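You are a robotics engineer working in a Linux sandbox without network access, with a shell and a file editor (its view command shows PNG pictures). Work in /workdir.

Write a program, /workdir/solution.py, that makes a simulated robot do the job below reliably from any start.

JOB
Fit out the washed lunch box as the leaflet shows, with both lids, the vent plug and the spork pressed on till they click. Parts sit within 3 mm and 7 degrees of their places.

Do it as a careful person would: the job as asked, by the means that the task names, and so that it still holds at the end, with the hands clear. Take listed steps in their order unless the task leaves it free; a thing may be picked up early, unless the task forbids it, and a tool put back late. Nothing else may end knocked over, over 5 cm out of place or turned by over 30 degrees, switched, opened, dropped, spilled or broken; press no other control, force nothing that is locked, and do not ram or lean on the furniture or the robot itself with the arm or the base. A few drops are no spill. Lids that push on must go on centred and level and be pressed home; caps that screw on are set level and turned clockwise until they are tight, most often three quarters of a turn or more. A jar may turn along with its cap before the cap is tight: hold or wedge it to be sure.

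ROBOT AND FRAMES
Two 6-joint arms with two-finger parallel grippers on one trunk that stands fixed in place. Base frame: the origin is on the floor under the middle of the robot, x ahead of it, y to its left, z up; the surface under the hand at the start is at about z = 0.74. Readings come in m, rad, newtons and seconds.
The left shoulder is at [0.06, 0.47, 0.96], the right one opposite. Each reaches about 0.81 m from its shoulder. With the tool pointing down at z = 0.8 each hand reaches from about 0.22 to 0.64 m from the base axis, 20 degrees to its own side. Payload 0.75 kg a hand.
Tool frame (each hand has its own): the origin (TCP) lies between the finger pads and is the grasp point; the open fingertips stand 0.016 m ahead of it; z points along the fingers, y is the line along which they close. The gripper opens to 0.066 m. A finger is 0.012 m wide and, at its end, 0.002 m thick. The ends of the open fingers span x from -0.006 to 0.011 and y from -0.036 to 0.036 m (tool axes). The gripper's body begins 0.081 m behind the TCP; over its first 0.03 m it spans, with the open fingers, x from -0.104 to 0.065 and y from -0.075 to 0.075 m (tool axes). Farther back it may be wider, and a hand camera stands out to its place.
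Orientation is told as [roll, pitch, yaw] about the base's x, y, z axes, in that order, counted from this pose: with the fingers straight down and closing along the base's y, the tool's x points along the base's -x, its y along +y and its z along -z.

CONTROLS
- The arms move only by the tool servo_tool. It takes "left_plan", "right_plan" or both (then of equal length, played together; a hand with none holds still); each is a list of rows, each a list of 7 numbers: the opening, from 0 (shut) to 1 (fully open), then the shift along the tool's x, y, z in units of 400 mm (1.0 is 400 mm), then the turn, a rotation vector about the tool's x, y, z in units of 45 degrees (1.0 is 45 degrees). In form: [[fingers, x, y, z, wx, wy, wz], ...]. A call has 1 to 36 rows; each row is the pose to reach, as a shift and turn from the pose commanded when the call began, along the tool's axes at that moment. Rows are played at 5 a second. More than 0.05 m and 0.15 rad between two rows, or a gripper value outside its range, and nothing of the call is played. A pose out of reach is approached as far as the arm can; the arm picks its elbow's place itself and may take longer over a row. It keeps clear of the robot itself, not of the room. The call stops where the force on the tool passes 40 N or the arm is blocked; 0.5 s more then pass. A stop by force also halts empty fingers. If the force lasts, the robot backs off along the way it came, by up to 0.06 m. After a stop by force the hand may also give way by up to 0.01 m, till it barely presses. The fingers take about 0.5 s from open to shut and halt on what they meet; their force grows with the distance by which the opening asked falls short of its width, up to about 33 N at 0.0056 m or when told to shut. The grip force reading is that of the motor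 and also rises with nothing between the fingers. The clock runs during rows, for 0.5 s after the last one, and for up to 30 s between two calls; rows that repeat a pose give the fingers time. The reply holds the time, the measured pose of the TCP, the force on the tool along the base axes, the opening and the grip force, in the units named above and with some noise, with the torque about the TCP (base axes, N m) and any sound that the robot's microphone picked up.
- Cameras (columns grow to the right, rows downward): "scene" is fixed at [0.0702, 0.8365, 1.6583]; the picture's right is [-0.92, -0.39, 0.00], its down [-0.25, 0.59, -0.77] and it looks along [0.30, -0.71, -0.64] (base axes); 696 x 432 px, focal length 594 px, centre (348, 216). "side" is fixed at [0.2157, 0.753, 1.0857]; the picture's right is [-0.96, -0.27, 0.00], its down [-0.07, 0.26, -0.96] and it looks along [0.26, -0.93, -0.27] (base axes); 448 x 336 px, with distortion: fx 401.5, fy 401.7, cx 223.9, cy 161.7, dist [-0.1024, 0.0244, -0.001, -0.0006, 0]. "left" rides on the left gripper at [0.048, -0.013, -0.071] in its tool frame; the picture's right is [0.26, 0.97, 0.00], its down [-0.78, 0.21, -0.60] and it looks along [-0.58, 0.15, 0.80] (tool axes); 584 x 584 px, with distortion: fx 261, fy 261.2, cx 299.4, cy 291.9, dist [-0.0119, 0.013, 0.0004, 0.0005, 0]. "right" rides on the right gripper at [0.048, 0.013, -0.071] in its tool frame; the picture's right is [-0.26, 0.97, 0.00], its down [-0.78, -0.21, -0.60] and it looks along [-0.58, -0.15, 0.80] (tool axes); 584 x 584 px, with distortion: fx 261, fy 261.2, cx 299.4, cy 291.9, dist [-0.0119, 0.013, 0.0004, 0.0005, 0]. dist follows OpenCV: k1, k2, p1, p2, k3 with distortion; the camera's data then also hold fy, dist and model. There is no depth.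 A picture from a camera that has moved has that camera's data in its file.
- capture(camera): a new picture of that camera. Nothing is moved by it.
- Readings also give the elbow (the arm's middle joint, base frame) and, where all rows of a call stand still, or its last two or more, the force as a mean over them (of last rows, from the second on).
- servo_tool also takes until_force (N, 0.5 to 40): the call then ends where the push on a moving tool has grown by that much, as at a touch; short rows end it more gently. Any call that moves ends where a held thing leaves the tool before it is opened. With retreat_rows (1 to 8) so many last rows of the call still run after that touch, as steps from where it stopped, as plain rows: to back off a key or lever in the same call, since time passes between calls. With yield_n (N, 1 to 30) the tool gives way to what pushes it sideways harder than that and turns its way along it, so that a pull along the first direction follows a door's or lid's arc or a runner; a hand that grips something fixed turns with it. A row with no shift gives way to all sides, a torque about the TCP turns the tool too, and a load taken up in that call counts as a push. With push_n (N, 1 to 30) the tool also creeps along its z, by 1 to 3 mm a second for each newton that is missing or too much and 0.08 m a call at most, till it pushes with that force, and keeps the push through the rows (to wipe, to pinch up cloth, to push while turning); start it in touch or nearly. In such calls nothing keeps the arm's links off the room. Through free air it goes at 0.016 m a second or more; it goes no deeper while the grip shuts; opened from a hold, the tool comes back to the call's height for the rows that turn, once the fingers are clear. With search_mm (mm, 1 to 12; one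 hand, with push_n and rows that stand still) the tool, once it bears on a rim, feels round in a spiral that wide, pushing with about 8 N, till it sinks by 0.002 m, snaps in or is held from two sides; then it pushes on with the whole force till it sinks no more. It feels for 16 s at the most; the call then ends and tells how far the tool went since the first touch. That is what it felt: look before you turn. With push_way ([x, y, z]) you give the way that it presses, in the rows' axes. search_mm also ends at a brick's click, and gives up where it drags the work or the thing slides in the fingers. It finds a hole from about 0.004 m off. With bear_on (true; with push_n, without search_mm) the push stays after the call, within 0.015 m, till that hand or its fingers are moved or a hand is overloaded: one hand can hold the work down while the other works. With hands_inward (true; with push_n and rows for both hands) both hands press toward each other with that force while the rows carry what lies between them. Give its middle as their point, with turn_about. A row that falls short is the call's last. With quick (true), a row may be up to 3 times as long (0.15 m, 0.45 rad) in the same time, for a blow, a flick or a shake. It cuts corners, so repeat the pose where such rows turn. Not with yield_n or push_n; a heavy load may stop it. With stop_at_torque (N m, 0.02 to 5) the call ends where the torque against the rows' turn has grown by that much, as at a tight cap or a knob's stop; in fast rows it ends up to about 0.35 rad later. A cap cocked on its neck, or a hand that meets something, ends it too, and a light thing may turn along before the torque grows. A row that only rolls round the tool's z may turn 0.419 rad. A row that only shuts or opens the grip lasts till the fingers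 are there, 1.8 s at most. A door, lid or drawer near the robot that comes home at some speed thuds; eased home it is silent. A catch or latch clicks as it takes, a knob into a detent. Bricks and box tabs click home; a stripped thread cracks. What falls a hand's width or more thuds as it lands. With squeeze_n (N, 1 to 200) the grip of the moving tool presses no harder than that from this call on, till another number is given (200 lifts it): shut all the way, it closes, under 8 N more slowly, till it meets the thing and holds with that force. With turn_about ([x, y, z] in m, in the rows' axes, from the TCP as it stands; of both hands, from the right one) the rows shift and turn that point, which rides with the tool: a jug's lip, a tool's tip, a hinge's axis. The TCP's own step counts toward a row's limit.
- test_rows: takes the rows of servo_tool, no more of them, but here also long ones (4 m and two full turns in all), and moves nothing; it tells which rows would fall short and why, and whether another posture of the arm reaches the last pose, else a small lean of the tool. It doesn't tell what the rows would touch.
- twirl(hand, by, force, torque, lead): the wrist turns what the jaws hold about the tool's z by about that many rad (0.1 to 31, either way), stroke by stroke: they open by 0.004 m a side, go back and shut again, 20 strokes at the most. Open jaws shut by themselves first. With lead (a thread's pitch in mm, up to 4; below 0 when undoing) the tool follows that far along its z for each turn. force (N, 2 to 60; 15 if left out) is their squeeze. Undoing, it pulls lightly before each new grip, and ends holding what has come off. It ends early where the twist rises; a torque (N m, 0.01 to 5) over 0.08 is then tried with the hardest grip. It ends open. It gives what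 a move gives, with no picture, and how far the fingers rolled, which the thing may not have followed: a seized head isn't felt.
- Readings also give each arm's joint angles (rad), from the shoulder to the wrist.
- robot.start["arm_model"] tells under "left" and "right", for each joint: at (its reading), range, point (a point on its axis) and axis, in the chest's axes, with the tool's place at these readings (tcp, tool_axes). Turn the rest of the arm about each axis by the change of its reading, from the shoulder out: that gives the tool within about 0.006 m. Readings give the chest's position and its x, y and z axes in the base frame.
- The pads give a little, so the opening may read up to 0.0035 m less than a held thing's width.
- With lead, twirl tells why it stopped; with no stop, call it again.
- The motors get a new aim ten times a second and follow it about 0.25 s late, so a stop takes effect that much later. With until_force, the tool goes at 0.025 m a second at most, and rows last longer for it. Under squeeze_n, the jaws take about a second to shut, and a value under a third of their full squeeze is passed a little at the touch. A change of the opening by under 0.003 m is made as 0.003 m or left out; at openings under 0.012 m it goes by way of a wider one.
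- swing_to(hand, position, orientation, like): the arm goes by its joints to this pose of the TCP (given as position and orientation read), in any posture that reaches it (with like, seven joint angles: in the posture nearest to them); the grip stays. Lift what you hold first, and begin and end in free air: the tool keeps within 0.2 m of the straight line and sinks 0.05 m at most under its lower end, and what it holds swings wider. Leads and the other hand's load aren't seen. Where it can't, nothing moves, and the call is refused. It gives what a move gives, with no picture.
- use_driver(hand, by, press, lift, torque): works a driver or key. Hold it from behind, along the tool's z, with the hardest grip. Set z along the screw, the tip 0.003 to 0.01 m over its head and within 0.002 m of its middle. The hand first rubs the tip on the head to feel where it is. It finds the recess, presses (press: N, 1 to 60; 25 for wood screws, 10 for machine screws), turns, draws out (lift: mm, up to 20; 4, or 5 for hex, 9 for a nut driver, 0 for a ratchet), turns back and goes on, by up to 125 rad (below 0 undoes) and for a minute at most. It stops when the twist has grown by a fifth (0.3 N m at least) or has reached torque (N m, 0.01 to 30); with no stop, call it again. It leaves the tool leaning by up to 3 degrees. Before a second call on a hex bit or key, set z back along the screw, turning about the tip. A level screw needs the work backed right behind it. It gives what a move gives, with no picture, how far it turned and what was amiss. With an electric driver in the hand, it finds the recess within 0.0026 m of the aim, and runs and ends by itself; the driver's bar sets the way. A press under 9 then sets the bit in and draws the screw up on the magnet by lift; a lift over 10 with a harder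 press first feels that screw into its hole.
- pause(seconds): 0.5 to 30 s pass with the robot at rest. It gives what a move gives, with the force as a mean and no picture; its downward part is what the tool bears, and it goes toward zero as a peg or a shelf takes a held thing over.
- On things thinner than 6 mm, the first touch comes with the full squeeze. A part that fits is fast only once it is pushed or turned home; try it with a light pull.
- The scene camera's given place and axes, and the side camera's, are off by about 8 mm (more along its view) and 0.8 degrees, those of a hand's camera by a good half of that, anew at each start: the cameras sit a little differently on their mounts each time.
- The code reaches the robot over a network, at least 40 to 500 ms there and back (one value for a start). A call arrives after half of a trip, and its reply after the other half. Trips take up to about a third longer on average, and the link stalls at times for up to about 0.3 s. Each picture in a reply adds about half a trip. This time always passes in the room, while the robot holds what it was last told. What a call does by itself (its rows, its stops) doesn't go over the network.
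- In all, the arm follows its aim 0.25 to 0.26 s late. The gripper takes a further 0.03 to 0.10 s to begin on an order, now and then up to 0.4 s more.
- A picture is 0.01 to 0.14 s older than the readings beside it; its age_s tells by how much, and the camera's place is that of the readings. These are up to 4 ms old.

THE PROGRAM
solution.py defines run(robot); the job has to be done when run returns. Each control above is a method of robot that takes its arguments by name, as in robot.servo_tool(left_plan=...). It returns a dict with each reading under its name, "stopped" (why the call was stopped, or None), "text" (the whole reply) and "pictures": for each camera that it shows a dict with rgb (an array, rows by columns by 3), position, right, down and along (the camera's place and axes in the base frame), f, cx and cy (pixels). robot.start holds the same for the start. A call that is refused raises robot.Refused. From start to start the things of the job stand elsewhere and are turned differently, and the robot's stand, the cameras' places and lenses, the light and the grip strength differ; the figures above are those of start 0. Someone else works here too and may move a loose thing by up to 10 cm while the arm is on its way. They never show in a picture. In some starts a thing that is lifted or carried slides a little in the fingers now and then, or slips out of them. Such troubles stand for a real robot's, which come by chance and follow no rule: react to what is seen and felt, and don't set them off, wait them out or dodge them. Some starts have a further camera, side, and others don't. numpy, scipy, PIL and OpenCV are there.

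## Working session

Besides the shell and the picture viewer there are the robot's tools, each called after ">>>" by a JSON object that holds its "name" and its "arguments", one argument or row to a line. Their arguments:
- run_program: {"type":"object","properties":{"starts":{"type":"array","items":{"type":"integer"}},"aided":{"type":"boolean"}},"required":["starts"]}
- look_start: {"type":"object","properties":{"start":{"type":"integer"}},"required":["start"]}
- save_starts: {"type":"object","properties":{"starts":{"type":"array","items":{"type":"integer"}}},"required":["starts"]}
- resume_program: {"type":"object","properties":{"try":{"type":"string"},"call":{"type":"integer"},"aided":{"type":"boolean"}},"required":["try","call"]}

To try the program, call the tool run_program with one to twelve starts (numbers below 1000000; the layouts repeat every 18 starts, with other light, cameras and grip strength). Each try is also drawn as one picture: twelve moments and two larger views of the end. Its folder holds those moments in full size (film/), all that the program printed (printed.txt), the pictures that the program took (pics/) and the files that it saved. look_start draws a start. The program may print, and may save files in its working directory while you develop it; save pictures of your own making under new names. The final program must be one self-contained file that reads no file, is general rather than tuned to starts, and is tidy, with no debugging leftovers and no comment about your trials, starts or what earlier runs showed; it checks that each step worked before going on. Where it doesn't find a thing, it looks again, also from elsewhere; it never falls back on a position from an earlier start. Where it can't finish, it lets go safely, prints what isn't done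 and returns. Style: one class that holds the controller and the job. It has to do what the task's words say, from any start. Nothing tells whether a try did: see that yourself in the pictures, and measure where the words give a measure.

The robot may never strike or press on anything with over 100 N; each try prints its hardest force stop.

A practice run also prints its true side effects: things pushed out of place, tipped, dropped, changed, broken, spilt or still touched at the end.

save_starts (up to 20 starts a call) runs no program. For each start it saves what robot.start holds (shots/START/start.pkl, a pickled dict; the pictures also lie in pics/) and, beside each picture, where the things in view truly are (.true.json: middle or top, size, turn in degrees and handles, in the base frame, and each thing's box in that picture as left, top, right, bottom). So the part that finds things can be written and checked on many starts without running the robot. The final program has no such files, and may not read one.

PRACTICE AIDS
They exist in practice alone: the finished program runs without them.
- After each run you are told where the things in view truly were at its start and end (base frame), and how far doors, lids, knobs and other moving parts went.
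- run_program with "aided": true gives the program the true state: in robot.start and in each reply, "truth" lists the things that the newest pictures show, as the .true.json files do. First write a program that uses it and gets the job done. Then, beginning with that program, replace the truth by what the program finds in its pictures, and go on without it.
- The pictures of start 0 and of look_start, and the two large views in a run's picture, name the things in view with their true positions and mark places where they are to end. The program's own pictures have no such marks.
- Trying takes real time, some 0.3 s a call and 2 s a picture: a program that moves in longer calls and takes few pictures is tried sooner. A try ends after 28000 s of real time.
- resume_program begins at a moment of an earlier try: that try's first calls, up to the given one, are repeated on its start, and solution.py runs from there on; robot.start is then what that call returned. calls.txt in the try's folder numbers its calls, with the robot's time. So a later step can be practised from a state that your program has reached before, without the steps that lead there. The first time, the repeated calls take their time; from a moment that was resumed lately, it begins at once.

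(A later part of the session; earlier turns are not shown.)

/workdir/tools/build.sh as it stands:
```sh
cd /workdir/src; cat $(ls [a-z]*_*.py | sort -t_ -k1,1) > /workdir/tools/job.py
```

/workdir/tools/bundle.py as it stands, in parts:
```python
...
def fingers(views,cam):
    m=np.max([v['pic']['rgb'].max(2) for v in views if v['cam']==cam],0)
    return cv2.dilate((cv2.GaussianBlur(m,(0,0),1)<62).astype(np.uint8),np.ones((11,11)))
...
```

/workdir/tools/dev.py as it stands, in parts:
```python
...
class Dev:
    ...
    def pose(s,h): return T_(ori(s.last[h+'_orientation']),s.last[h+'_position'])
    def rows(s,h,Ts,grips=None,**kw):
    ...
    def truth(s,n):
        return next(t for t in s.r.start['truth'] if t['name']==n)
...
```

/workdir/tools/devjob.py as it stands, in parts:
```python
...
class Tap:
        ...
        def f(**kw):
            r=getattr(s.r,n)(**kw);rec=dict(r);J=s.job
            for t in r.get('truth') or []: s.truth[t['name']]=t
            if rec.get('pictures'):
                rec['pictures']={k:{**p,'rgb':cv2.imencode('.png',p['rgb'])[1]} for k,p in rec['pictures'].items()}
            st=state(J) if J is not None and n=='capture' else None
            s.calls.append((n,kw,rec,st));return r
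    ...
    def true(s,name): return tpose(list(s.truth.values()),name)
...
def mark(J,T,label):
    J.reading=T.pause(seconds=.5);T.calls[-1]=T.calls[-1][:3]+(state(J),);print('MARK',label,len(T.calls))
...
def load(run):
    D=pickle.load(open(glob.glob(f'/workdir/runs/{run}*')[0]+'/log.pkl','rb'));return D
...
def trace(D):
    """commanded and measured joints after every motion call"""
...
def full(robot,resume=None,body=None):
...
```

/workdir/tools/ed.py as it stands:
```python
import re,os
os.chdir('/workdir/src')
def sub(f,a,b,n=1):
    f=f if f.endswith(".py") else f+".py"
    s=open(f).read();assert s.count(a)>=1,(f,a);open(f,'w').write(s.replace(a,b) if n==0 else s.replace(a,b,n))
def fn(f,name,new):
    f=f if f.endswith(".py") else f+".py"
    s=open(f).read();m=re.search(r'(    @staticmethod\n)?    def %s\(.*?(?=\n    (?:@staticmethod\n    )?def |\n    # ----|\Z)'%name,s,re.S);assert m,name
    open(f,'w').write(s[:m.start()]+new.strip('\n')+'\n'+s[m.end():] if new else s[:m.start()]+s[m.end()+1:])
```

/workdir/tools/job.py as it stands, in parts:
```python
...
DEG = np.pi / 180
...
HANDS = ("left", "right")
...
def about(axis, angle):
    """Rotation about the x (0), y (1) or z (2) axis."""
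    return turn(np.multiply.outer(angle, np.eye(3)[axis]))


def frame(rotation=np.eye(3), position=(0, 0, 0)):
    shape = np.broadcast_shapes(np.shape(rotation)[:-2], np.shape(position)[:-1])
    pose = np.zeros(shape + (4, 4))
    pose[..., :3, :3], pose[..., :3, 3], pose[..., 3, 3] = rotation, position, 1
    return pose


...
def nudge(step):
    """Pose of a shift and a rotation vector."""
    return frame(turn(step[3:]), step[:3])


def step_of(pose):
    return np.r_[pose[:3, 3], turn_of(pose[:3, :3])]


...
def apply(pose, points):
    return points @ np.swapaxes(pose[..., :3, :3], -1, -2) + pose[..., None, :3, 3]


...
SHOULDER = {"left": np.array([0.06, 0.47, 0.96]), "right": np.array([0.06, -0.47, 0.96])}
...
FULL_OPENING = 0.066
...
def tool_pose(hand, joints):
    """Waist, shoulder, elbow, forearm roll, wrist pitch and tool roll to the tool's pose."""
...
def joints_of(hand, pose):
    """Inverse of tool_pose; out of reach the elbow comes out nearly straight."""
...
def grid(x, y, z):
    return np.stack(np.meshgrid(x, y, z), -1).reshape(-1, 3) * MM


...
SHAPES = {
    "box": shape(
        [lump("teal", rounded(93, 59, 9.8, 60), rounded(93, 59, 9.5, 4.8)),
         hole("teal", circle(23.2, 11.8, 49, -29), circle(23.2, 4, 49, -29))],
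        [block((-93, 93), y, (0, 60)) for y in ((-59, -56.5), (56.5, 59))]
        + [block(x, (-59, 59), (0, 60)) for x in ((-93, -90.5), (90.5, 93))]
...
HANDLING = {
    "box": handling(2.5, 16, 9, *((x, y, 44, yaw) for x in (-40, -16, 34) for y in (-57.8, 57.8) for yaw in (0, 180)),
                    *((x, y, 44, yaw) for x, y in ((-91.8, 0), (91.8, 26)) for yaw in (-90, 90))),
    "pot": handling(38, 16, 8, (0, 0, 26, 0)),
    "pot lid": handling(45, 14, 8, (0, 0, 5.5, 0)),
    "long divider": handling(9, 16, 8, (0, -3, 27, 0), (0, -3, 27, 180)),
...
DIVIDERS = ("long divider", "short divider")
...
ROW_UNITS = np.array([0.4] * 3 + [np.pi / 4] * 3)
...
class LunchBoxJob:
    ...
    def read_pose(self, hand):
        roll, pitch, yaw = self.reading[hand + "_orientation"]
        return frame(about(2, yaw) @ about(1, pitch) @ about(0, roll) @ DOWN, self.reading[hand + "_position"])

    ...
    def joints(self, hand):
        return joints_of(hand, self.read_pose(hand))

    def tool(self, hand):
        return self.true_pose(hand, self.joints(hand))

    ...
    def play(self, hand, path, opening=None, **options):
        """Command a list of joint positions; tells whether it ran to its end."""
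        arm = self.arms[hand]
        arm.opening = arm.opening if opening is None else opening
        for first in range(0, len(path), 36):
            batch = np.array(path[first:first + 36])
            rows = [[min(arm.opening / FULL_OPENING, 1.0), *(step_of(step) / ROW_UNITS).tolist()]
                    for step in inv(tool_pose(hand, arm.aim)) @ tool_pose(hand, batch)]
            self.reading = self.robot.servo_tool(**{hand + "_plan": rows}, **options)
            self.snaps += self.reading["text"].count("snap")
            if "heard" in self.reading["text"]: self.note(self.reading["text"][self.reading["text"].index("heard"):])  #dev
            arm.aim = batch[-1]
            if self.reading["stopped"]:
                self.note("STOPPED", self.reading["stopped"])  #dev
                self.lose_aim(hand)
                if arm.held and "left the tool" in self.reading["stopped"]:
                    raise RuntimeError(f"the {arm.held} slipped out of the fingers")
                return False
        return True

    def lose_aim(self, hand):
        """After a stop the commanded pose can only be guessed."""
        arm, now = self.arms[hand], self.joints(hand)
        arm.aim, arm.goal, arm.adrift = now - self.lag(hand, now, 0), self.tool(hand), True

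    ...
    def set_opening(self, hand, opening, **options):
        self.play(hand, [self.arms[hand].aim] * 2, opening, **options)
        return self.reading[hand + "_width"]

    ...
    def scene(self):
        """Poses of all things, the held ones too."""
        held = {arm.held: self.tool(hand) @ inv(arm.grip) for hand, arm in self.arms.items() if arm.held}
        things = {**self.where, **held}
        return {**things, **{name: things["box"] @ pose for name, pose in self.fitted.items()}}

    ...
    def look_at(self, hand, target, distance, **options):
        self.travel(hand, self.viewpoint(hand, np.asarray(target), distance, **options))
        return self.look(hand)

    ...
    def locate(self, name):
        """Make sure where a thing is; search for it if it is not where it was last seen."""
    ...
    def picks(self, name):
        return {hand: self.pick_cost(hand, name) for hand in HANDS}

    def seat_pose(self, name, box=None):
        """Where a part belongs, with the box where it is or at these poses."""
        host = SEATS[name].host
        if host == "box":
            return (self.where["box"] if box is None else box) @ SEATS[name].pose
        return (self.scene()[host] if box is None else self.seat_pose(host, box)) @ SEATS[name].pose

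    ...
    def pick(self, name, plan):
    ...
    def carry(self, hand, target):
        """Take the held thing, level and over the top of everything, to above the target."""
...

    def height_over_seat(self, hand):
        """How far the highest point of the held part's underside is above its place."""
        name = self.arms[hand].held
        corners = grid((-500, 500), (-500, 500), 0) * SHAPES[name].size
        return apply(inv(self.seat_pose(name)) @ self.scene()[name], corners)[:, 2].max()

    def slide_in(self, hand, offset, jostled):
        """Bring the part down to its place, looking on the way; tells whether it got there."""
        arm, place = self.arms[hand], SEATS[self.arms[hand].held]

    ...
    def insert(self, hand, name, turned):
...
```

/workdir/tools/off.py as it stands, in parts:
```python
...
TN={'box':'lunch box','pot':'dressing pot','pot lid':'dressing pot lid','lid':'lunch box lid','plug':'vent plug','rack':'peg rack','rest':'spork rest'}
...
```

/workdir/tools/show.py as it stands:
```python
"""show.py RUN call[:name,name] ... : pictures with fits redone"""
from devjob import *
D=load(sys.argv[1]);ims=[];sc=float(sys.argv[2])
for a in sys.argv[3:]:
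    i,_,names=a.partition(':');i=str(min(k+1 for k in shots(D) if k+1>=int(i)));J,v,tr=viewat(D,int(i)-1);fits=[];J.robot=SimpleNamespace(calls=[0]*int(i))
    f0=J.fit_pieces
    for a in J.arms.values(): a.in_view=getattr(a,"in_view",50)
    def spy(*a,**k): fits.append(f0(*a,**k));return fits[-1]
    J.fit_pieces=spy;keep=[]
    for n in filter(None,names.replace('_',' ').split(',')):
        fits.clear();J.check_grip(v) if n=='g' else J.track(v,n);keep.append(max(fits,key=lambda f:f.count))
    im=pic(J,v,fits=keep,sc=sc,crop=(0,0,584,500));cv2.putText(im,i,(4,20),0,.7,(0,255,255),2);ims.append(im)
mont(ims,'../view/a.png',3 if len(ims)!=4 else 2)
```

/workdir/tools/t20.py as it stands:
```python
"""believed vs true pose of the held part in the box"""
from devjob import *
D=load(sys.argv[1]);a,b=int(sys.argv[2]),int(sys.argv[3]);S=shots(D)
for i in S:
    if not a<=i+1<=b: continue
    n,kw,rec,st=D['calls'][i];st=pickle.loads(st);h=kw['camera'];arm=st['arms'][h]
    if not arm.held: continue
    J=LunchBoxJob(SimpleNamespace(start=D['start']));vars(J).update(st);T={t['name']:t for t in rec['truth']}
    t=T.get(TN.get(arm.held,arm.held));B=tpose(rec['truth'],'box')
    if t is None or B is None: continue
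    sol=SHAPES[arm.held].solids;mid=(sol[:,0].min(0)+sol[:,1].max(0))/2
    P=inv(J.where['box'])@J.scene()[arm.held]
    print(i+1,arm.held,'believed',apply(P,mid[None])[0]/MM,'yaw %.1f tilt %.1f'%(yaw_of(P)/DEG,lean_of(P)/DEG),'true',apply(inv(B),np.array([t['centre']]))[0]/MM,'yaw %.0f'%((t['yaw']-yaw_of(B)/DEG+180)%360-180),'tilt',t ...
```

View /workdir/view/a.png

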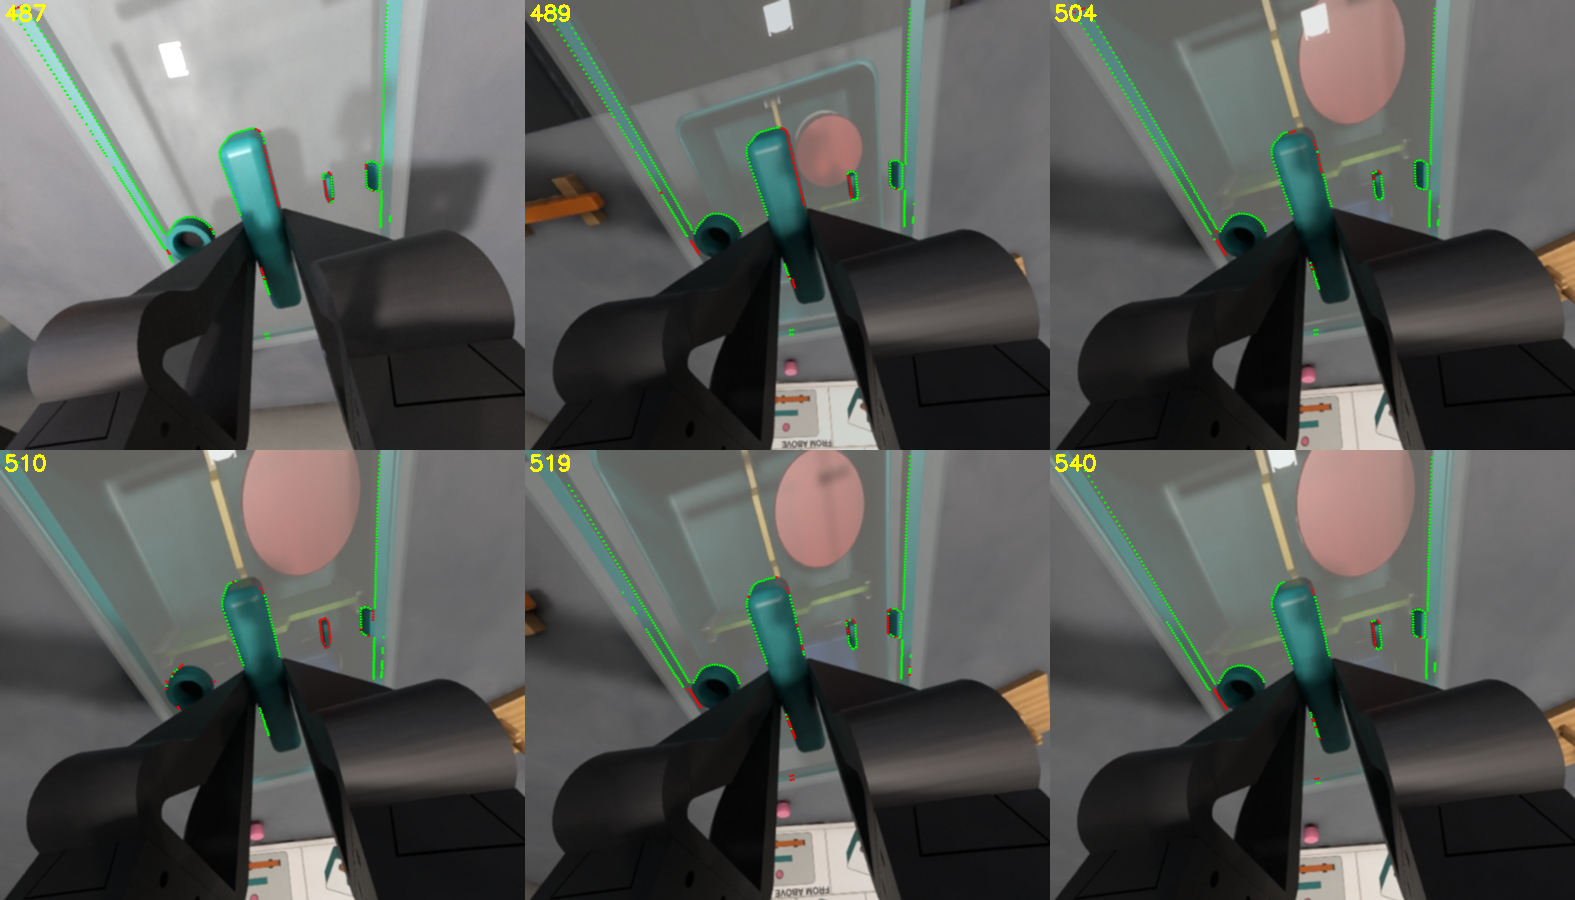

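```bash
cd /workdir/tools; cat > t32.py <<'E'
from devjob import *
D=load(sys.argv[1]);a,b=map(int,sys.argv[2:4]);np.set_printoptions(precision=1,suppress=True,linewidth=200)
aim={}
tr=trace(D);last=None
for t in tr:
    if a<=t.i+1<=b:
        print(t.i+1,t.h[0],t.rows,'dcmd',((t.cmd-last.cmd)*1000).round(0),'dq',((t.q-last.q)*1000).round(0),'lag',((t.q-t.cmd)*1000).round(0),'F',t.rec[t.h+'_wrist_force'],(t.pose[:3,3]/MM).round(1))
    last=t
print(np.round(tr[-1].q,2))
E
python t32.py 028_start15 486 512 | cut -c1-190; sed -n '/^\[489\]/,/^\[510\]/p' ../runs/028_start15/full.txt | grep " down " | cut -c1-100
```

```text
486 r 5 dcmd [ -0. -75. -11.   0.  72.  -0.] dq [ -0. -64.  -1.  -1.  60.  -2.] lag [ -1.  30.  18.  -0. -10.  -6.] F [0.2, 0.7, -2.9] [ 476.  -357.6  798.2]
488 r 24 dcmd [ 766.  132. -508.   18.  402. -749.] dq [ 770.  102. -500.   18.  406. -740.] lag [ 3. -1. 26. -0. -7.  3.] F [-1.7, -4.6, -0.7] [317.  -32.4 881.2]
490 r 3 dcmd [ -66.   85. -157.  -10.   75.  -60.] dq [ -69.   81. -149.   -4.   72.  -64.] lag [ -1.  -5.  34.   6. -10.  -1.] F [-2.5, -3.9, -1.0] [359.  -34.9 882.2]
491 r 3 dcmd [  1.   4.  35.   0. -31.   0.] dq [  2.   4.  26.  -4. -31.  -2.] lag [  0.  -4.  25.   1. -10.  -3.] F [0.0, -1.0, -0.5] [357.9 -35.8 872.3]
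492 r 2 dcmd [  1. -25.  17.   1. -17.   4.] dq [ 0.  0.  7.  1. -7.  0.] lag [-0. 22. 15.  1.  1. -6.] F [2.1, 1.8, -2.0] [357.3 -36.1 870.1]
493 r 2 dcmd [  0.   0.  -0.   0. -20.   3.] dq [  0.  -0.   4.  -2. -19.   8.] lag [-0. 22. 19. -1.  2. -2.] F [1.5, 1.4, -2.1] [359.1 -34.  869.1]
495 r 2 dcmd [ 1.  0. 11.  0. -3. -2.] dq [  0.  -0.  14.   1. -16.   0.] lag [ -1.  21.  22.   0. -11.   0.] F [2.4, 4.0, -1.6] [358.4 -34.5 865.1]
496 r 2 dcmd [ 1.  0.  0.  0. -6. -2.] dq [ 3. -1.  1. -3. -4. -0.] lag [ 2. 21. 23. -3. -9.  2.] F [2.7, 4.2, -1.0] [358.1 -33.4 865.3]
497 r 4 dcmd [ -0.  30.  37.   0. -51.  -1.] dq [  0.   7.  32.   0. -47.   1.] lag [ 2. -3. 18. -3. -5.  4.] F [0.7, 0.7, 0.4] [357.7 -33.8 852.6]
498 r 3 dcmd [ -0.   7.  19.  -0. -24.  -1.] dq [  0.   6.  23.  -0. -28.   1.] lag [ 3. -4. 21. -3. -9.  6.] F [0.5, 0.9, 1.7] [356.6 -35.1 843.2]
499 r 2 dcmd [ -1. -25.  13.  -0. -12.  -2.] dq [ -0.   0.  10.  -0. -11.  -7.] lag [ 3. 22. 18. -3. -8.  1.] F [2.2, 3.6, -1.7] [356.2 -36.  840.1]
500 r 2 dcmd [ -1.  -0.   0.   0. -18.   4.] dq [ -2.  -1.   4.   3. -13.  -0.] lag [ 3. 21. 22. -1. -3. -3.] F [2.0, 1.5, -1.9] [357.2 -35.1 839.3]
501 r 2 dcmd [-0.  0.  0.  0. -8.  2.] dq [ -0.   0.  -1.   1. -16.   4.] lag [  3.  21.  21.  -0. -11.  -0.] F [1.6, 3.6, -2.9] [359.2 -32.1 839.6]
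502 r 2 dcmd [-0.  0. -0. -0.  4. -1.] dq [-0. -0.  0.  0. -0. -0.] lag [  3.  21.  22.  -0. -15.   1.] F [1.9, 4.3, -2.0] [359.2 -32.2 839.7]
503 r 2 dcmd [ 0.  0. -0. -0.  4. -1.] dq [ 1.  0. -1. -1.  6.  1.] lag [  3.  21.  21.  -1. -13.   3.] F [1.7, 1.1, -1.8] [358.6 -32.9 839.7]
505 r 3 dcmd [ -0.  17.  19.  -0. -21.  -1.] dq [ -1.  -2.  20.   2. -22.  -2.] lag [  2.   2.  22.   1. -14.   3.] F [2.9, 2.3, 0.4] [358.1 -34.2 835.3]
506 r 3 dcmd [  0.   4.  20.   0. -25.  -1.] dq [ -1.   0.  12.   3. -18.  -2.] lag [ 1. -2. 14.  3. -7.  3.] F [1.6, 2.7, 6.3] [358.  -34.4 831.7]
507 r 3 dcmd [  0.   4.  12.  -0. -18.  -1.] dq [  1.   1.   5.  -2. -10.  -1.] lag [ 1. -5.  7.  1.  1.  3.] F [0.4, 1.4, 6.1] [358.2 -34.  830.1]
508 r 2 dcmd [ 0.  4.  5.  0. -9. -1.] dq [ 0. -1.  4. -1. -8.  1.] lag [  2. -11.   7.   0.   2.   5.] F [0.7, 0.4, 9.7] [358.3 -33.7 829.3]
509 r 2 dcmd [ 0.  4.  4.  0. -7. -1.] dq [-1.  0.  3.  2. -9. -0.] lag [  1. -15.   5.   2.  -1.   5.] F [0.0, 0.5, 15.9] [358.8 -32.9 828.4]
511 r 7 dcmd [  -0. -115.  -66.   -0.  126.    1.] dq [  1. -76. -28.  -5. 108.  -3.] lag [  2.  24.  44.  -3. -19.   1.] F [0.4, 0.5, -3.7] [356.5 -37.5 875.7]
512 r 5 dcmd [ 66. -27.  39.   4.  67.  69.] dq [ 67. -20.   8.   2.  82.  64.] lag [ 3. 31. 13. -5. -3. -3.] F [2.8, 5.8, -2.3] [317.8 -33.2 883.6]
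[ 0.  -0.2  1.9 -0.   1.4  0.1]
[491]     down [ 1.9  3.7  0.2  0.   0.  -0.2] [0.0, -1.0, -0.5]
[497]     down [  1.2   1.  -11.4  -1.3   1.2   0.1] [0.7, 0.7, 0.4]
[498]     down [ 2.3  2.4 -2.  -1.3  1.2  0.1] [0.5, 0.9, 1.7]
[505]     down [  0.3   0.8 -16.3  -2.6   1.9   0.2] [2.9, 2.3, 0.4]
[506]     down [  0.3   0.8 -12.8  -3.    2.    0.2] [1.6, 2.7, 6.3]
[507]     down [ -0.    0.3 -11.2  -3.1   2.2   0.1] [0.4, 1.4, 6.1]
[508]     down [ -0.2  -0.1 -10.5  -3.3   2.4   0.1] [0.7, 0.4, 9.7]
[509]     down [-0.8 -1.  -9.6 -3.6  2.5  0.1] [0.0, 0.5, 15.9]
```

```bash
cd /workdir/tools; cat > t33.py <<'E'
from devjob import *
import os
out={}
for run in sys.argv[1:]:
    D=load(run);J=LunchBoxJob(SimpleNamespace(start=D['start']));aim={h:J.read_pose(h) for h in HANDS};rows=[]
    for i,(n,kw,rec,st) in enumerate(D['calls']):
        if n=='capture':continue
        J.reading=rec
        if n=='swing_to':
            r,p,y=kw['orientation'];aim[kw['hand']]=frame(about(2,y)@about(1,p)@about(0,r)@DOWN,kw['position'])
        if n=='servo_tool':
            h=[k for k in kw if k.endswith('_plan')][0][:-5];P=[aim[h]]+[aim[h]@nudge(np.array(r[1:])*ROW_UNITS) for r in kw[h+'_plan']];aim[h]=P[-1]
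            Q=joints_of(h,np.array(P));q=J.joints(h)
            # length of the last monotone stretch
            d=np.diff(Q,axis=0);run_=np.zeros(6)
            for j in range(6):
                s=0
                for x in d[::-1,j]:
                    if s*x<0 and abs(x)>1e-4:break
                    s+=x
                run_[j]=s
            if not rec['stopped']: rows.append(np.r_[i,h=='right',q,q-Q[-1],run_,rec[h+'_wrist_force'][2]])
    out[run]=np.array(rows);del D
pickle.dump(out,open('lags.pkl','wb'))
E
python t33.py 027_start{1,3,4,7,8,9} 028_start{11,12,13,14,15,16} 022_start2 022_start10 021_start0 021_start5
cat > t34.py <<'E'
from devjob import *
O=pickle.load(open('lags.pkl','rb'))
for run,A in O.items():
    for hi,h in enumerate(HANDS):
        B=A[A[:,1]==hi];q,lag,d=B[:,2:8],B[:,8:14],B[:,14:20];s=run+' '+h[0]
        M=np.array([LunchBoxJob.lag(h,a,b) for a,b in zip(q,d)]);r=(lag-M)*1000
        for j in (0,1,2,3,4,5):
            for sg in (1,-1):
                m=(sg*d[:,j]>.05)&(abs(B[:,20])<6)
                s+=(' |' if sg>0 else '')+' %3.0f(%2.0f)'%(np.median(r[m,j]),1.5*np.median(abs(r[m,j]-np.median(r[m,j])))) if m.any() else '    -   '
        print(s.replace('_start',' ').rjust(125))
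E
python t34.py
```

```text
          027 1 l |   0( 2)  -4( 3) |  -1( 5)  -1( 3) |  -1( 5)   4( 4) |  -0( 3)   2( 1) |  -3( 3)  -3( 6) |  -2( 3)  -0( 4)
          027 1 r |   1( 2)   0( 3) |  -1( 4)  -2( 6) |  -1( 5)   4( 6) |  -0( 1)  -1( 3) |  -4( 3)  -4( 5) |  -2( 4)   3( 2)
          027 3 l |   2( 4)  -2( 3) |  -1( 3)  -2( 5) |  -2( 5)   4( 5) |  -4( 7)  -1( 3) |  -5( 5)  -2( 6) |   0( 3)   2( 4)
          027 3 r |   2( 4)  -3( 3) |   1( 4)  -3( 4) |  -3( 4)  -1( 9) |   1( 4)   2( 2) |  -3( 5)  -0( 5) |  -1( 5)   1( 5)
          027 4 l |  -1( 4)  -5( 4) |  -1( 6)  -1( 7) |   0( 6)   3(10) |   4( 2)   5( 1) |  -3( 4)  -3( 5) |  -1( 2)  -1( 6)
            027 4 r |   3( 1)  -0( 3) |   0( 1)  -3( 3) |  -4( 5)  -1( 0)    -       -    |  -2( 5)  -1( 2) |  -3( 5)  -2( 2)
          027 7 l |   2( 3)  -3( 2) |  -3( 5)  -4( 5) |   0( 7)   5( 7) |  -0( 3)   2( 4) |  -4( 5)   0( 5) |   1( 3)  -0( 3)
          027 7 r |   3( 3)  -0( 3) |   1( 6)  -4( 4) |  -2( 6)   4(10) |   1( 8)   0( 2) |  -5( 5)  -1( 5) |  -3( 3)  -0( 4)
          027 8 l |   0( 4)  -1( 2) |  -5( 3)  -2( 6) |  -1( 8)   4( 8) |  -2( 2)   1( 6) |  -3( 3)  -1( 5) |  -1( 5)   3( 4)
          027 8 r |   1( 2)   2( 5) |  -1( 5)  -1( 7) |  -4( 3)   1(16) |  -2( 4)  -0( 1) |  -1( 5)  -0( 3) |  -1( 5)   2( 4)
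          027 9 l |   1( 3)  -4( 3) |  -1( 5)  -1( 4) |   0( 7)  -1( 8) |  -1( 1)   1( 1) |  -2( 4)  -3( 5) |  -1( 4)   1( 4)
            027 9 r |   2( 3)  -1( 4) |   2( 7)  -3( 7) |  -2( 7)   2( 6)    -       -    |  -4( 5)  -0( 5) |   0( 7)   1( 6)
         028 11 l |  -1( 5)  -3( 2) |   0( 4)  -2( 5) |   1( 3)   4( 6) |  -1( 2)   2( 2) |  -2( 5)  -2( 2) |  -2( 3)   1( 4)
         028 11 r |   2( 3)  -1( 3) |  -1( 2)  -5( 6) |  -2( 5)   3( 4) |  -2( 3)  -1( 9) |  -4( 5)   0( 4) |  -1( 4)   2( 2)
         028 12 l |   0( 1)  -1( 4) |  -1( 3)  -0( 5) |  -2( 4)   5( 6) |   3( 1)   2( 3) |  -0( 5)  -3( 5) |   0( 3)  -1( 2)
         028 12 r |   3( 4)  -1( 2) |  -0( 4)  -3( 8) |  -2( 3)   6( 7) |  -2( 2)  -1( 2) |  -4( 6)  -1( 5) |  -2( 5)  -1( 3)
         028 13 l |   4( 2)  -3( 4) |  -3( 4)  -3( 3) |   1( 7)  10(10) |  -2( 3)  -0( 2) |  -9( 4)  -3( 7) |   1( 5)   1( 6)
         028 13 r |   3( 2)  -0( 3) |   3( 5)   2( 5) |  -5( 7)  -1(12) |  -4( 1)  -1( 6) |  -2( 7)  -1( 6) |   0( 3)   2( 3)
         028 14 l |   2( 3)  -1( 1) |  -3( 5)  -1( 5) |  -1(10)  10( 9) |   2( 1)   0( 2) |  -5( 6)  -2( 8) |   1( 4)   3( 4)
         028 14 r |   3( 3)  -2( 1) |   1( 6)   0( 7) |  -3( 3)  -1( 6) |  -2( 0)   0( 3) |  -2( 5)  -1( 6) |  -1( 5)   1( 3)
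         028 15 l |  -1( 5)  -3( 3) |  -1( 5)  -2( 8) |  -1( 6)   1( 9) |  -1( 0)   4( 2) |  -3( 5)  -2( 6) |  -3( 4)   0( 4)
         028 15 r |   4( 3)  -3( 4) | -11( 6) -10( 4) |  10(11)  24( 7) |   2( 0)   3( 2) | -13( 5)  -8( 7) |   1( 5)   2( 8)
         028 16 l |  -0( 3)  -2( 5) |  -0( 5)  -0( 6) |  -3( 7)   3(14) |  -1( 2)   0( 4) |  -3( 9)  -1( 5) |  -1( 3)   2( 3)
         028 16 r |   3( 4)  -0( 2) |  -3( 6)  -4( 4) |  -3( 6)   4(12) |  -0( 5)  -0( 4) |  -4( 6)   2( 4) |  -0( 4)   2( 5)
          022 2 l |   2( 6)  -3( 3) |   2(10)  -1( 4) |  -4( 7)   6(12) |  -0( 4)   3( 3) |  -1( 6)   1( 5) |   1( 3)   2( 7)
          022 2 r |   2( 2)  -1( 5) |   0( 5)  -1( 6) |  -3( 6)  -3(11) |   0( 2)   0( 3) |  -1( 6)  -1( 5) |  -1( 4)   0( 5)
         022 10 l |   1( 2)  -4( 2) |  -1( 3)   1( 4) |  -3( 4)   5( 6) |   0( 2)   3( 2) |  -4( 4)   0( 5) |   1( 3)   3( 2)
         022 10 r |   5( 2)   1( 2) |  -2( 2)  -4( 6) |  -2( 3)   5( 7) |  -2( 2)   2( 0) |  -3( 4)  -1( 3) |  -2( 3)   1( 3)
          021 0 l |  -0( 2)  -1( 2) |   1( 6)  -1( 4) |  -3( 5)   2( 6) |   2( 2)   3( 0) |  -3( 5)  -2( 5) |  -0( 4)   3( 3)
            021 0 r |   2( 4)  -0( 3) |  -3( 5)  -4( 6) |   1( 6)   6( 5)    -       -    |  -3( 6)  -5( 5) |  -1( 4)   3( 5)
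          021 5 l |   3( 4)  -2( 2) |  -2( 8)  -1( 6) |  -3( 6)  -0(17) |   1( 1)   2( 3) |  -3( 5)  -1( 6) |  -1( 3)   1( 3)
          021 5 r |   5( 6)   3( 5) |   1( 3)  -0( 7) |  -4( 4)   4( 5) |   2( 1)   1( 2) |  -5( 6)  -4( 7) |  -2( 2)  -2( 3)
```

```bash
cd /workdir/tools; cat > t35.py <<'E'
from devjob import *
O=pickle.load(open('lags.pkl','rb'));A=O['028_start15'];B=A[(A[:,1]==1)&(A[:,0]<495)];q,lag,d=B[:,2:8],B[:,8:14],B[:,14:20]
M=np.array([LunchBoxJob.lag('right',a,b) for a,b in zip(q,d)]);r=(lag-M)*1000
for b,x in list(zip(B,r)): print(int(b[0])+1,x[[1,2,4]].round(0),(b[[15,16,18]]*1000).round(0),b[2:8].round(2),end='\n')
D=load('028_start15');import collections,re
c=collections.Counter(re.sub(r'[-\d.]+','#',x[2]['text'].split('time:')[0])[:200] for x in D['calls'])
for k,v in c.most_common(12):print(v,repr(k))
E
python t35.py | cut -c1-260 | tail -62
```

```text
44 [ 20. -12.   3.] [ 0. -0.  0.] [ 0.9  0.2  1.9 -0.   0.7 -2.3]
46 [ -5.  10. -10.] [ 376. -543.  448.] [ 0.9  0.5  1.4 -0.   1.1 -1.2]
48 [-6. -3.  1.] [-372.  675. -761.] [ 0.8  0.2  2.  -0.   0.3  0.1]
50 [-7.  4. -4.] [-353. -135. 1102.] [ 0.  -0.2  1.9 -0.   1.4  0.1]
60 [-14.   2.  -1.] [-336.  323. -240.] [ 0.5 -0.5  2.2 -0.   1.2  0.6]
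62 [-0.  2.  3.] [ 623. -604.  -13.] [ 0.4  0.1  1.6 -0.   1.2  0.3]
64 [-2. 13. -9.] [ 453. -681.  230.] [ 0.7  0.5  1.  -0.   1.4  0.6]
66 [-15.   8.  -3.] [-497.  713. -234.] [ 1.   0.1  1.7 -0.   1.2  0.8]
68 [-10.  -3.   4.] [-244.  260.  257.] [ 0.  -0.2  1.9 -0.   1.4  0.1]
78 [ 1. -4. -4.] [ 343.  131. -458.] [ 0.7  0.1  2.  -0.   1.   0.1]
81 [ 2.  9. -4.] [730.  30. -29.] [ 0.9  0.8  0.9 -0.   1.5  0.1]
83 [-1. -7.  5.] [-274.  446. -199.] [ 1.   0.6  1.3 -0.   1.3 -0. ]
84 [-4.  0. -0.] [-0.  0. -0.] [ 1.   0.6  1.3 -0.   1.3 -0. ]
85 [-6.  5. -5.] [ 125.   88. -184.] [ 1.   0.7  1.4 -0.   1.1 -0. ]
87 [-3.  0. -6.] [ 11.   8. -16.] [ 1.   0.7  1.4 -0.   1.1 -0. ]
88 [3. 3. 0.] [ 5.  2. -7.] [ 1.   0.7  1.4 -0.   1.1 -0. ]
89 [-16.  -3.   2.] [-11.  -2.  -6.] [ 1.   0.7  1.4 -0.   1.1 -0. ]
90 [-2.  0. -0.] [ 29.  10. -28.] [ 1.   0.7  1.4 -0.   1.1 -0. ]
91 [-2.  0. -2.] [ 5.  1. -3.] [ 1.   0.7  1.4 -0.   1.1 -0. ]
92 [-2.  5. -9.] [ 5.  1. -5.] [ 1.   0.7  1.4 -0.   1.1 -0. ]
93 [-14.   5.  -2.] [-16.   0.  -7.] [ 1.   0.7  1.4 -0.   1.1 -0. ]
94 [15. -5.  0.] [ 0. -0.  0.] [ 1.   0.7  1.4 -0.   1.1 -0. ]
95 [-0. 13. -7.] [-63. -21.  69.] [ 1.   0.7  1.4 -0.   1.1 -0. ]
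97 [ 5. -5.  7.] [-146.  137.  -60.] [ 1.1  0.5  1.5 -0.   1.2 -0.4]
99 [ 4. -2.  3.] [ -37.   76. -102.] [ 1.1  0.5  1.5  0.   1.1 -0.4]
100 [ 2. -1.  4.] [ 52.  18. -41.] [ 1.1  0.5  1.6  0.   1.1 -0.4]
101 [ 2. -1.  0.] [ 24.  15. -41.] [ 1.1  0.5  1.6  0.   1.  -0.4]
102 [ 0.  3. -3.] [ 26.  12. -37.] [ 1.1  0.5  1.6  0.   1.  -0.4]
103 [ 3. -2. -0.] [ 27.  10. -38.] [ 1.1  0.6  1.6  0.   0.9 -0.4]
104 [ 1. -0. -1.] [ 7.  2. -7.] [ 1.1  0.6  1.6  0.   0.9 -0.4]
105 [ 0.  0. -1.] [ 6.  2. -7.] [ 1.1  0.6  1.6  0.   0.9 -0.5]
106 [ 1.  0. -2.] [ 5.  1. -6.] [ 1.1  0.6  1.6  0.   0.9 -0.5]
107 [ 2. -0. -2.] [ 6.  1. -7.] [ 1.1  0.6  1.6  0.   0.9 -0.5]
108 [-1.  1. -2.] [ 6.  1. -7.] [ 1.1  0.6  1.6  0.   0.9 -0.5]
109 [-6.  1.  2.] [ 6.  1. -7.] [ 1.1  0.6  1.6  0.   0.9 -0.5]
110 [-14.  -5.   2.] [-20.  -4.   4.] [ 1.1  0.6  1.6  0.   0.9 -0.4]
111 [-0. -0. -0.] [0. 0. 0.] [ 1.1  0.6  1.6  0.   0.9 -0.5]
112 [ 2. -7.  5.] [-93. -33. 111.] [ 1.1  0.5  1.6  0.   1.  -0.4]
115 [-9.  3. -6.] [-694.  422.  428.] [ 0.  -0.2  1.9 -0.   1.4  0.1]
287 [-21.  10.  -6.] [-0.  0.  0.] [ 0.  -0.2  1.9 -0.   1.4  0.1]
290 [-23.  40. -25.] [1042.   32.  -30.] [ 1.   0.8  0.9 -0.   1.5  0.1]
292 [-5.  1. -4.] [-1042.  1133.  -105.] [ 0.  -0.2  1.9 -0.   1.4  0.1]
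473 [-10.  21. -12.] [ 638.   20. -233.] [ 0.3  0.4  1.6 -0.   1.2  0.1]
475 [-6.  4. -6.] [-92. 104. -38.] [ 0.3  0.4  1.6 -0.   1.2  1.8]
476 [ 4.  2. -6.] [0. 0. 0.] [ 0.3  0.4  1.6 -0.   1.2  1.8]
477 [ -7.  10. -12.] [ 195.   95. -263.] [ 0.3  0.5  1.7 -0.   0.9  1.8]
479 [-5.  8. -9.] [ 14.  10. -27.] [ 0.3  0.5  1.7 -0.   0.9  1.8]
480 [-2.  6. -5.] [  6.   1. -18.] [ 0.3  0.6  1.7 -0.   0.9  1.8]
481 [-3.  3. -6.] [ 26.   6. -31.] [ 0.3  0.6  1.7 -0.   0.9  1.8]
482 [-3.  3. -1.] [ 7.  0. -9.] [ 0.3  0.6  1.7 -0.   0.8  1.8]
483 [-2.  4. -5.] [ 6.  0. -6.] [ 0.3  0.6  1.7 -0.   0.8  1.8]
484 [-12.  -6.  -2.] [-15.  -1.  -3.] [ 0.3  0.6  1.7 -0.   0.8  1.8]
485 [14. -6.  2.] [ 0. -0.  0.] [ 0.3  0.6  1.7 -0.   0.8  1.8]
486 [ -2.   5. -10.] [-75. -11.  72.] [ 0.3  0.5  1.7 -0.   0.9  1.8]
488 [-7. 13. -7.] [ 282. -508.  402.] [ 1.   0.6  1.2 -0.   1.3  1.1]
490 [-11.  21. -10.] [  85. -157.   75.] [ 1.   0.7  1.1 -0.   1.4  1. ]
491 [-10.  22. -14.] [  4.  35. -31.] [ 1.   0.7  1.1 -0.   1.4  1. ]
492 [-15.  12.  -3.] [-25.  17. -17.] [ 1.   0.7  1.1 -0.   1.3  1. ]
493 [ 0. 11. -2.] [  0.   0. -20.] [ 1.   0.7  1.1 -0.   1.3  1. ]
495 [ 15.  19. -15.] [ 0. 11. -3.] [ 1.   0.7  1.1 -0.   1.3  1. ]
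978 ''
201 'taken'
```

```bash
cd /workdir/tools; python t20.py 028_start11 528 660 2>&1 | cut -c1-120 | head -30; python show.py 028_start11 0.9 539 546 556 582 602 632 >/dev/null
```

```text
531 plug believed [237.8 158.7  42.4] yaw 118.0 tilt 0.4 true [237. 161.  39.] yaw 66 tilt 0 box [323.  36.] -90
556 plug believed [182.9 177.2  41.9] yaw 124.7 tilt 0.3 true [179. 182.  38.] yaw 74 tilt 180 box [323.  36.] -90
558 plug believed [  0.1  34.1 124.5] yaw 165.3 tilt 0.2 true [ -2.  35. 122.] yaw 115 tilt 179 box [323.  36.] -90
561 plug believed [  0.8  35.5 108.1] yaw 165.2 tilt 0.4 true [ -3.  36. 104.] yaw 114 tilt 179 box [323.  36.] -90
571 plug believed [ 0.  36.  90.8] yaw 165.1 tilt 0.7 true [-1. 36. 92.] yaw 114 tilt 179 box [323.  36.] -90
582 plug believed [-1.7 37.  84.9] yaw 165.0 tilt 1.4 true [-5. 37. 82.] yaw 114 tilt 179 box [323.  36.] -90
599 plug believed [ 3.2 35.3 76.2] yaw 165.8 tilt 0.8 true [-4. 38. 82.] yaw 113 tilt 180 box [321.  34.] -90
608 plug believed [ -0.3  33.7 123.4] yaw 165.3 tilt 0.0 true [ -4.  35. 130.] yaw 110 tilt 180 box [321.  34.] -90
615 plug believed [ -0.9  33.1 123.6] yaw 165.3 tilt 0.2 true [ -4.  35. 130.] yaw 110 tilt 180 box [321.  34.] -90
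```

View /workdir/view/a.png

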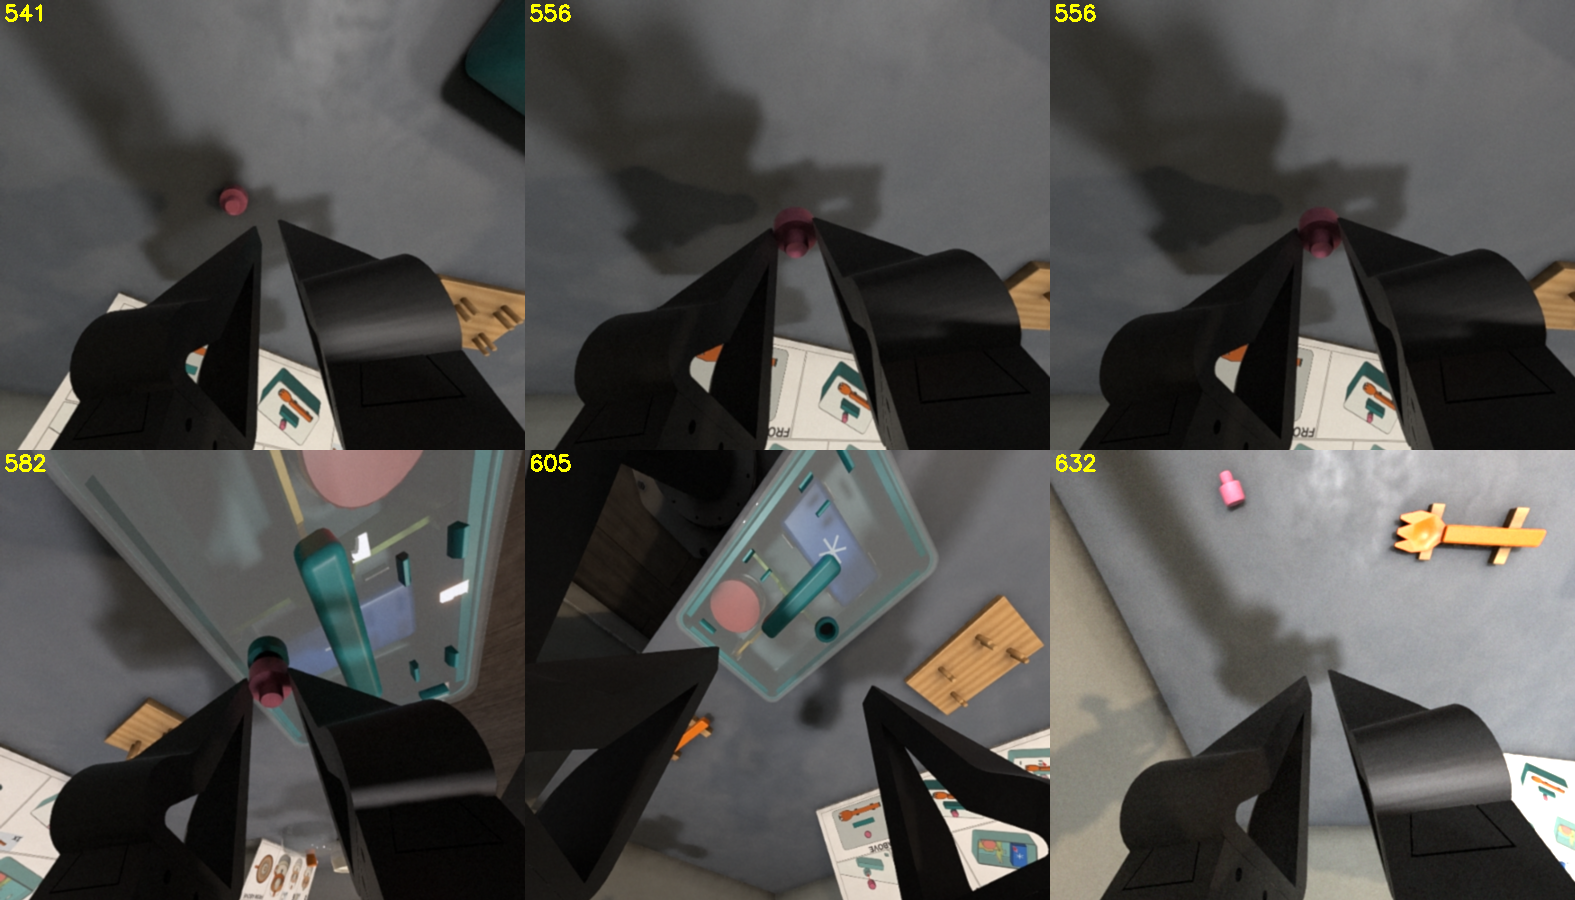

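```bash
cd /workdir/tools; cat > e3.py <<'E'
from ed import *
sub('c_core','''                self.lose_aim(hand)
                if arm.held and "left''','''                for each in HANDS:
                    self.lose_aim(each)
                if arm.held and "left''')
sub('c_core','"""After a stop the commanded pose can only be guessed."""','"""After a stop of either hand the commanded pose can only be guessed."""')
fn('f_hand','height_over_seat','''
    def height_over_seat(self, hand):
        """How far the held part's underside is above its place; a tilt counts for a little,
        as the part may give in the fingers."""
        name = self.arms[hand].held
        corners = grid((-500, 500), (-500, 500), 0) * SHAPES[name].size
        heights = apply(inv(self.seat_pose(name)) @ self.scene()[name], corners)[:, 2]
        return min(heights.max(), heights.mean() + 0.0012 + 0.1 * (name in DIVIDERS))
''')
E
PYTHONPATH=. python e3.py && sh build.sh
cat >> devjob.py <<'E'
def drop_in_carry(J,hand,target,row):
    """practice: let go in mid carry"""
    arm=J.arms[hand];name=arm.held;play=J.play
    def cut(h,path,opening=None,**o):
        if h!=hand or len(path)<4: return play(h,path,opening,**o)
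        k=min(row if row>=1 else int(row*len(path)),len(path)-1);batch=np.array(path[:k+2]);w=J.reading[h+'_width']
        rows=[[0 if i<k-1 else min((w+.012)/FULL_OPENING,1),*(step_of(s)/ROW_UNITS).tolist()] for i,s in enumerate(inv(tool_pose(h,arm.aim))@tool_pose(h,batch))]
        J.reading=J.robot.servo_tool(**{h+'_plan':rows+rows[-1:]*2});arm.aim=batch[-1];arm.goal=J.tool(h);J.play=play
        J.set_opening(h,0);print('DROPPED',name,'row',k,'of',len(path));raise RuntimeError('dropped on purpose')
    J.play=cut
    try: LunchBoxJob.carry(J,hand,target)
    finally: del J.play
def tinfo(T,name):
    t=next(t for t in T.truth.values() if t['name']==TN.get(name,name));return {k:v for k,v in t.items() if k not in('name','box','size')}
E
cd ..; grep MARK runs/027_start1/full.txt runs/028_start13/full.txt runs/028_start12/full.txt| head -24; cat > solution.py <<'E'
import sys; sys.path.insert(0,'/workdir/tools')
from devjob import *
def body(J,T):
    for name in ('pot','pot lid','long divider','short divider','ice pack','plug','spork'):
        J.locate(name); pk=J.picks(name); hand=min(pk,key=lambda h:pk[h].min()); t,c=np.unravel_index(pk[hand].argmin(),pk[hand].shape)
        plan=SimpleNamespace(hand=hand,choice=c,grip=HANDLING[name].grips[c],source=J.where[name]@SHAPES[name].turns[t])
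        J.pick(name,plan); arm=J.arms[hand]; p=J.scene()[name]
        s=np.sign(SHOULDER[hand][1])
        try: drop_in_carry(J,hand,frame(p[:3,:3],(0.38,s*0.4,0.78)),6)
        except RuntimeError as e: print(e)
        spot=J.scene()[name][:3,3]*(1,1,0)+(0,0,.75); arm.held=None; J.set_opening(hand,.066)
        J.look_at(hand,spot,.25); print(name,tinfo(T,name)); spot=T.true(name)[:3,3]*(1,1,0)+(0,0,.75)
        for r in (-110,0,110): J.look_at(hand,spot,.16,roll=r*DEG)
        mark(J,T,name)
def run(robot): full(robot,('028_start13',int(open('/workdir/runs/028_start13/full.txt').read().split('MARK arrange ')[1].split()[0])),body)
E
```

```text
runs/027_start1/full.txt:MARK survey 49
runs/027_start1/full.txt:MARK arrange 146
runs/027_start1/full.txt:MARK pot 189
runs/027_start1/full.txt:MARK pot lid 234
runs/027_start1/full.txt:MARK long divider 286
runs/027_start1/full.txt:MARK short divider 337
runs/027_start1/full.txt:MARK ice pack 388
runs/027_start1/full.txt:MARK lid 435
runs/027_start1/full.txt:MARK plug 476
runs/027_start1/full.txt:MARK spork 521
runs/028_start13/full.txt:MARK survey 49
runs/028_start13/full.txt:MARK arrange 150
runs/028_start13/full.txt:MARK pot 196
runs/028_start13/full.txt:MARK pot lid 283
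runs/028_start13/full.txt:MARK long divider 337
runs/028_start13/full.txt:MARK short divider 391
runs/028_start13/full.txt:MARK ice pack 442
runs/028_start13/full.txt:MARK lid 485
runs/028_start13/full.txt:MARK plug 535
runs/028_start13/full.txt:MARK spork 579
runs/028_start12/full.txt:MARK survey 50
runs/028_start12/full.txt:MARK arrange 81
runs/028_start12/full.txt:MARK pot 125
runs/028_start12/full.txt:MARK pot lid 187
```

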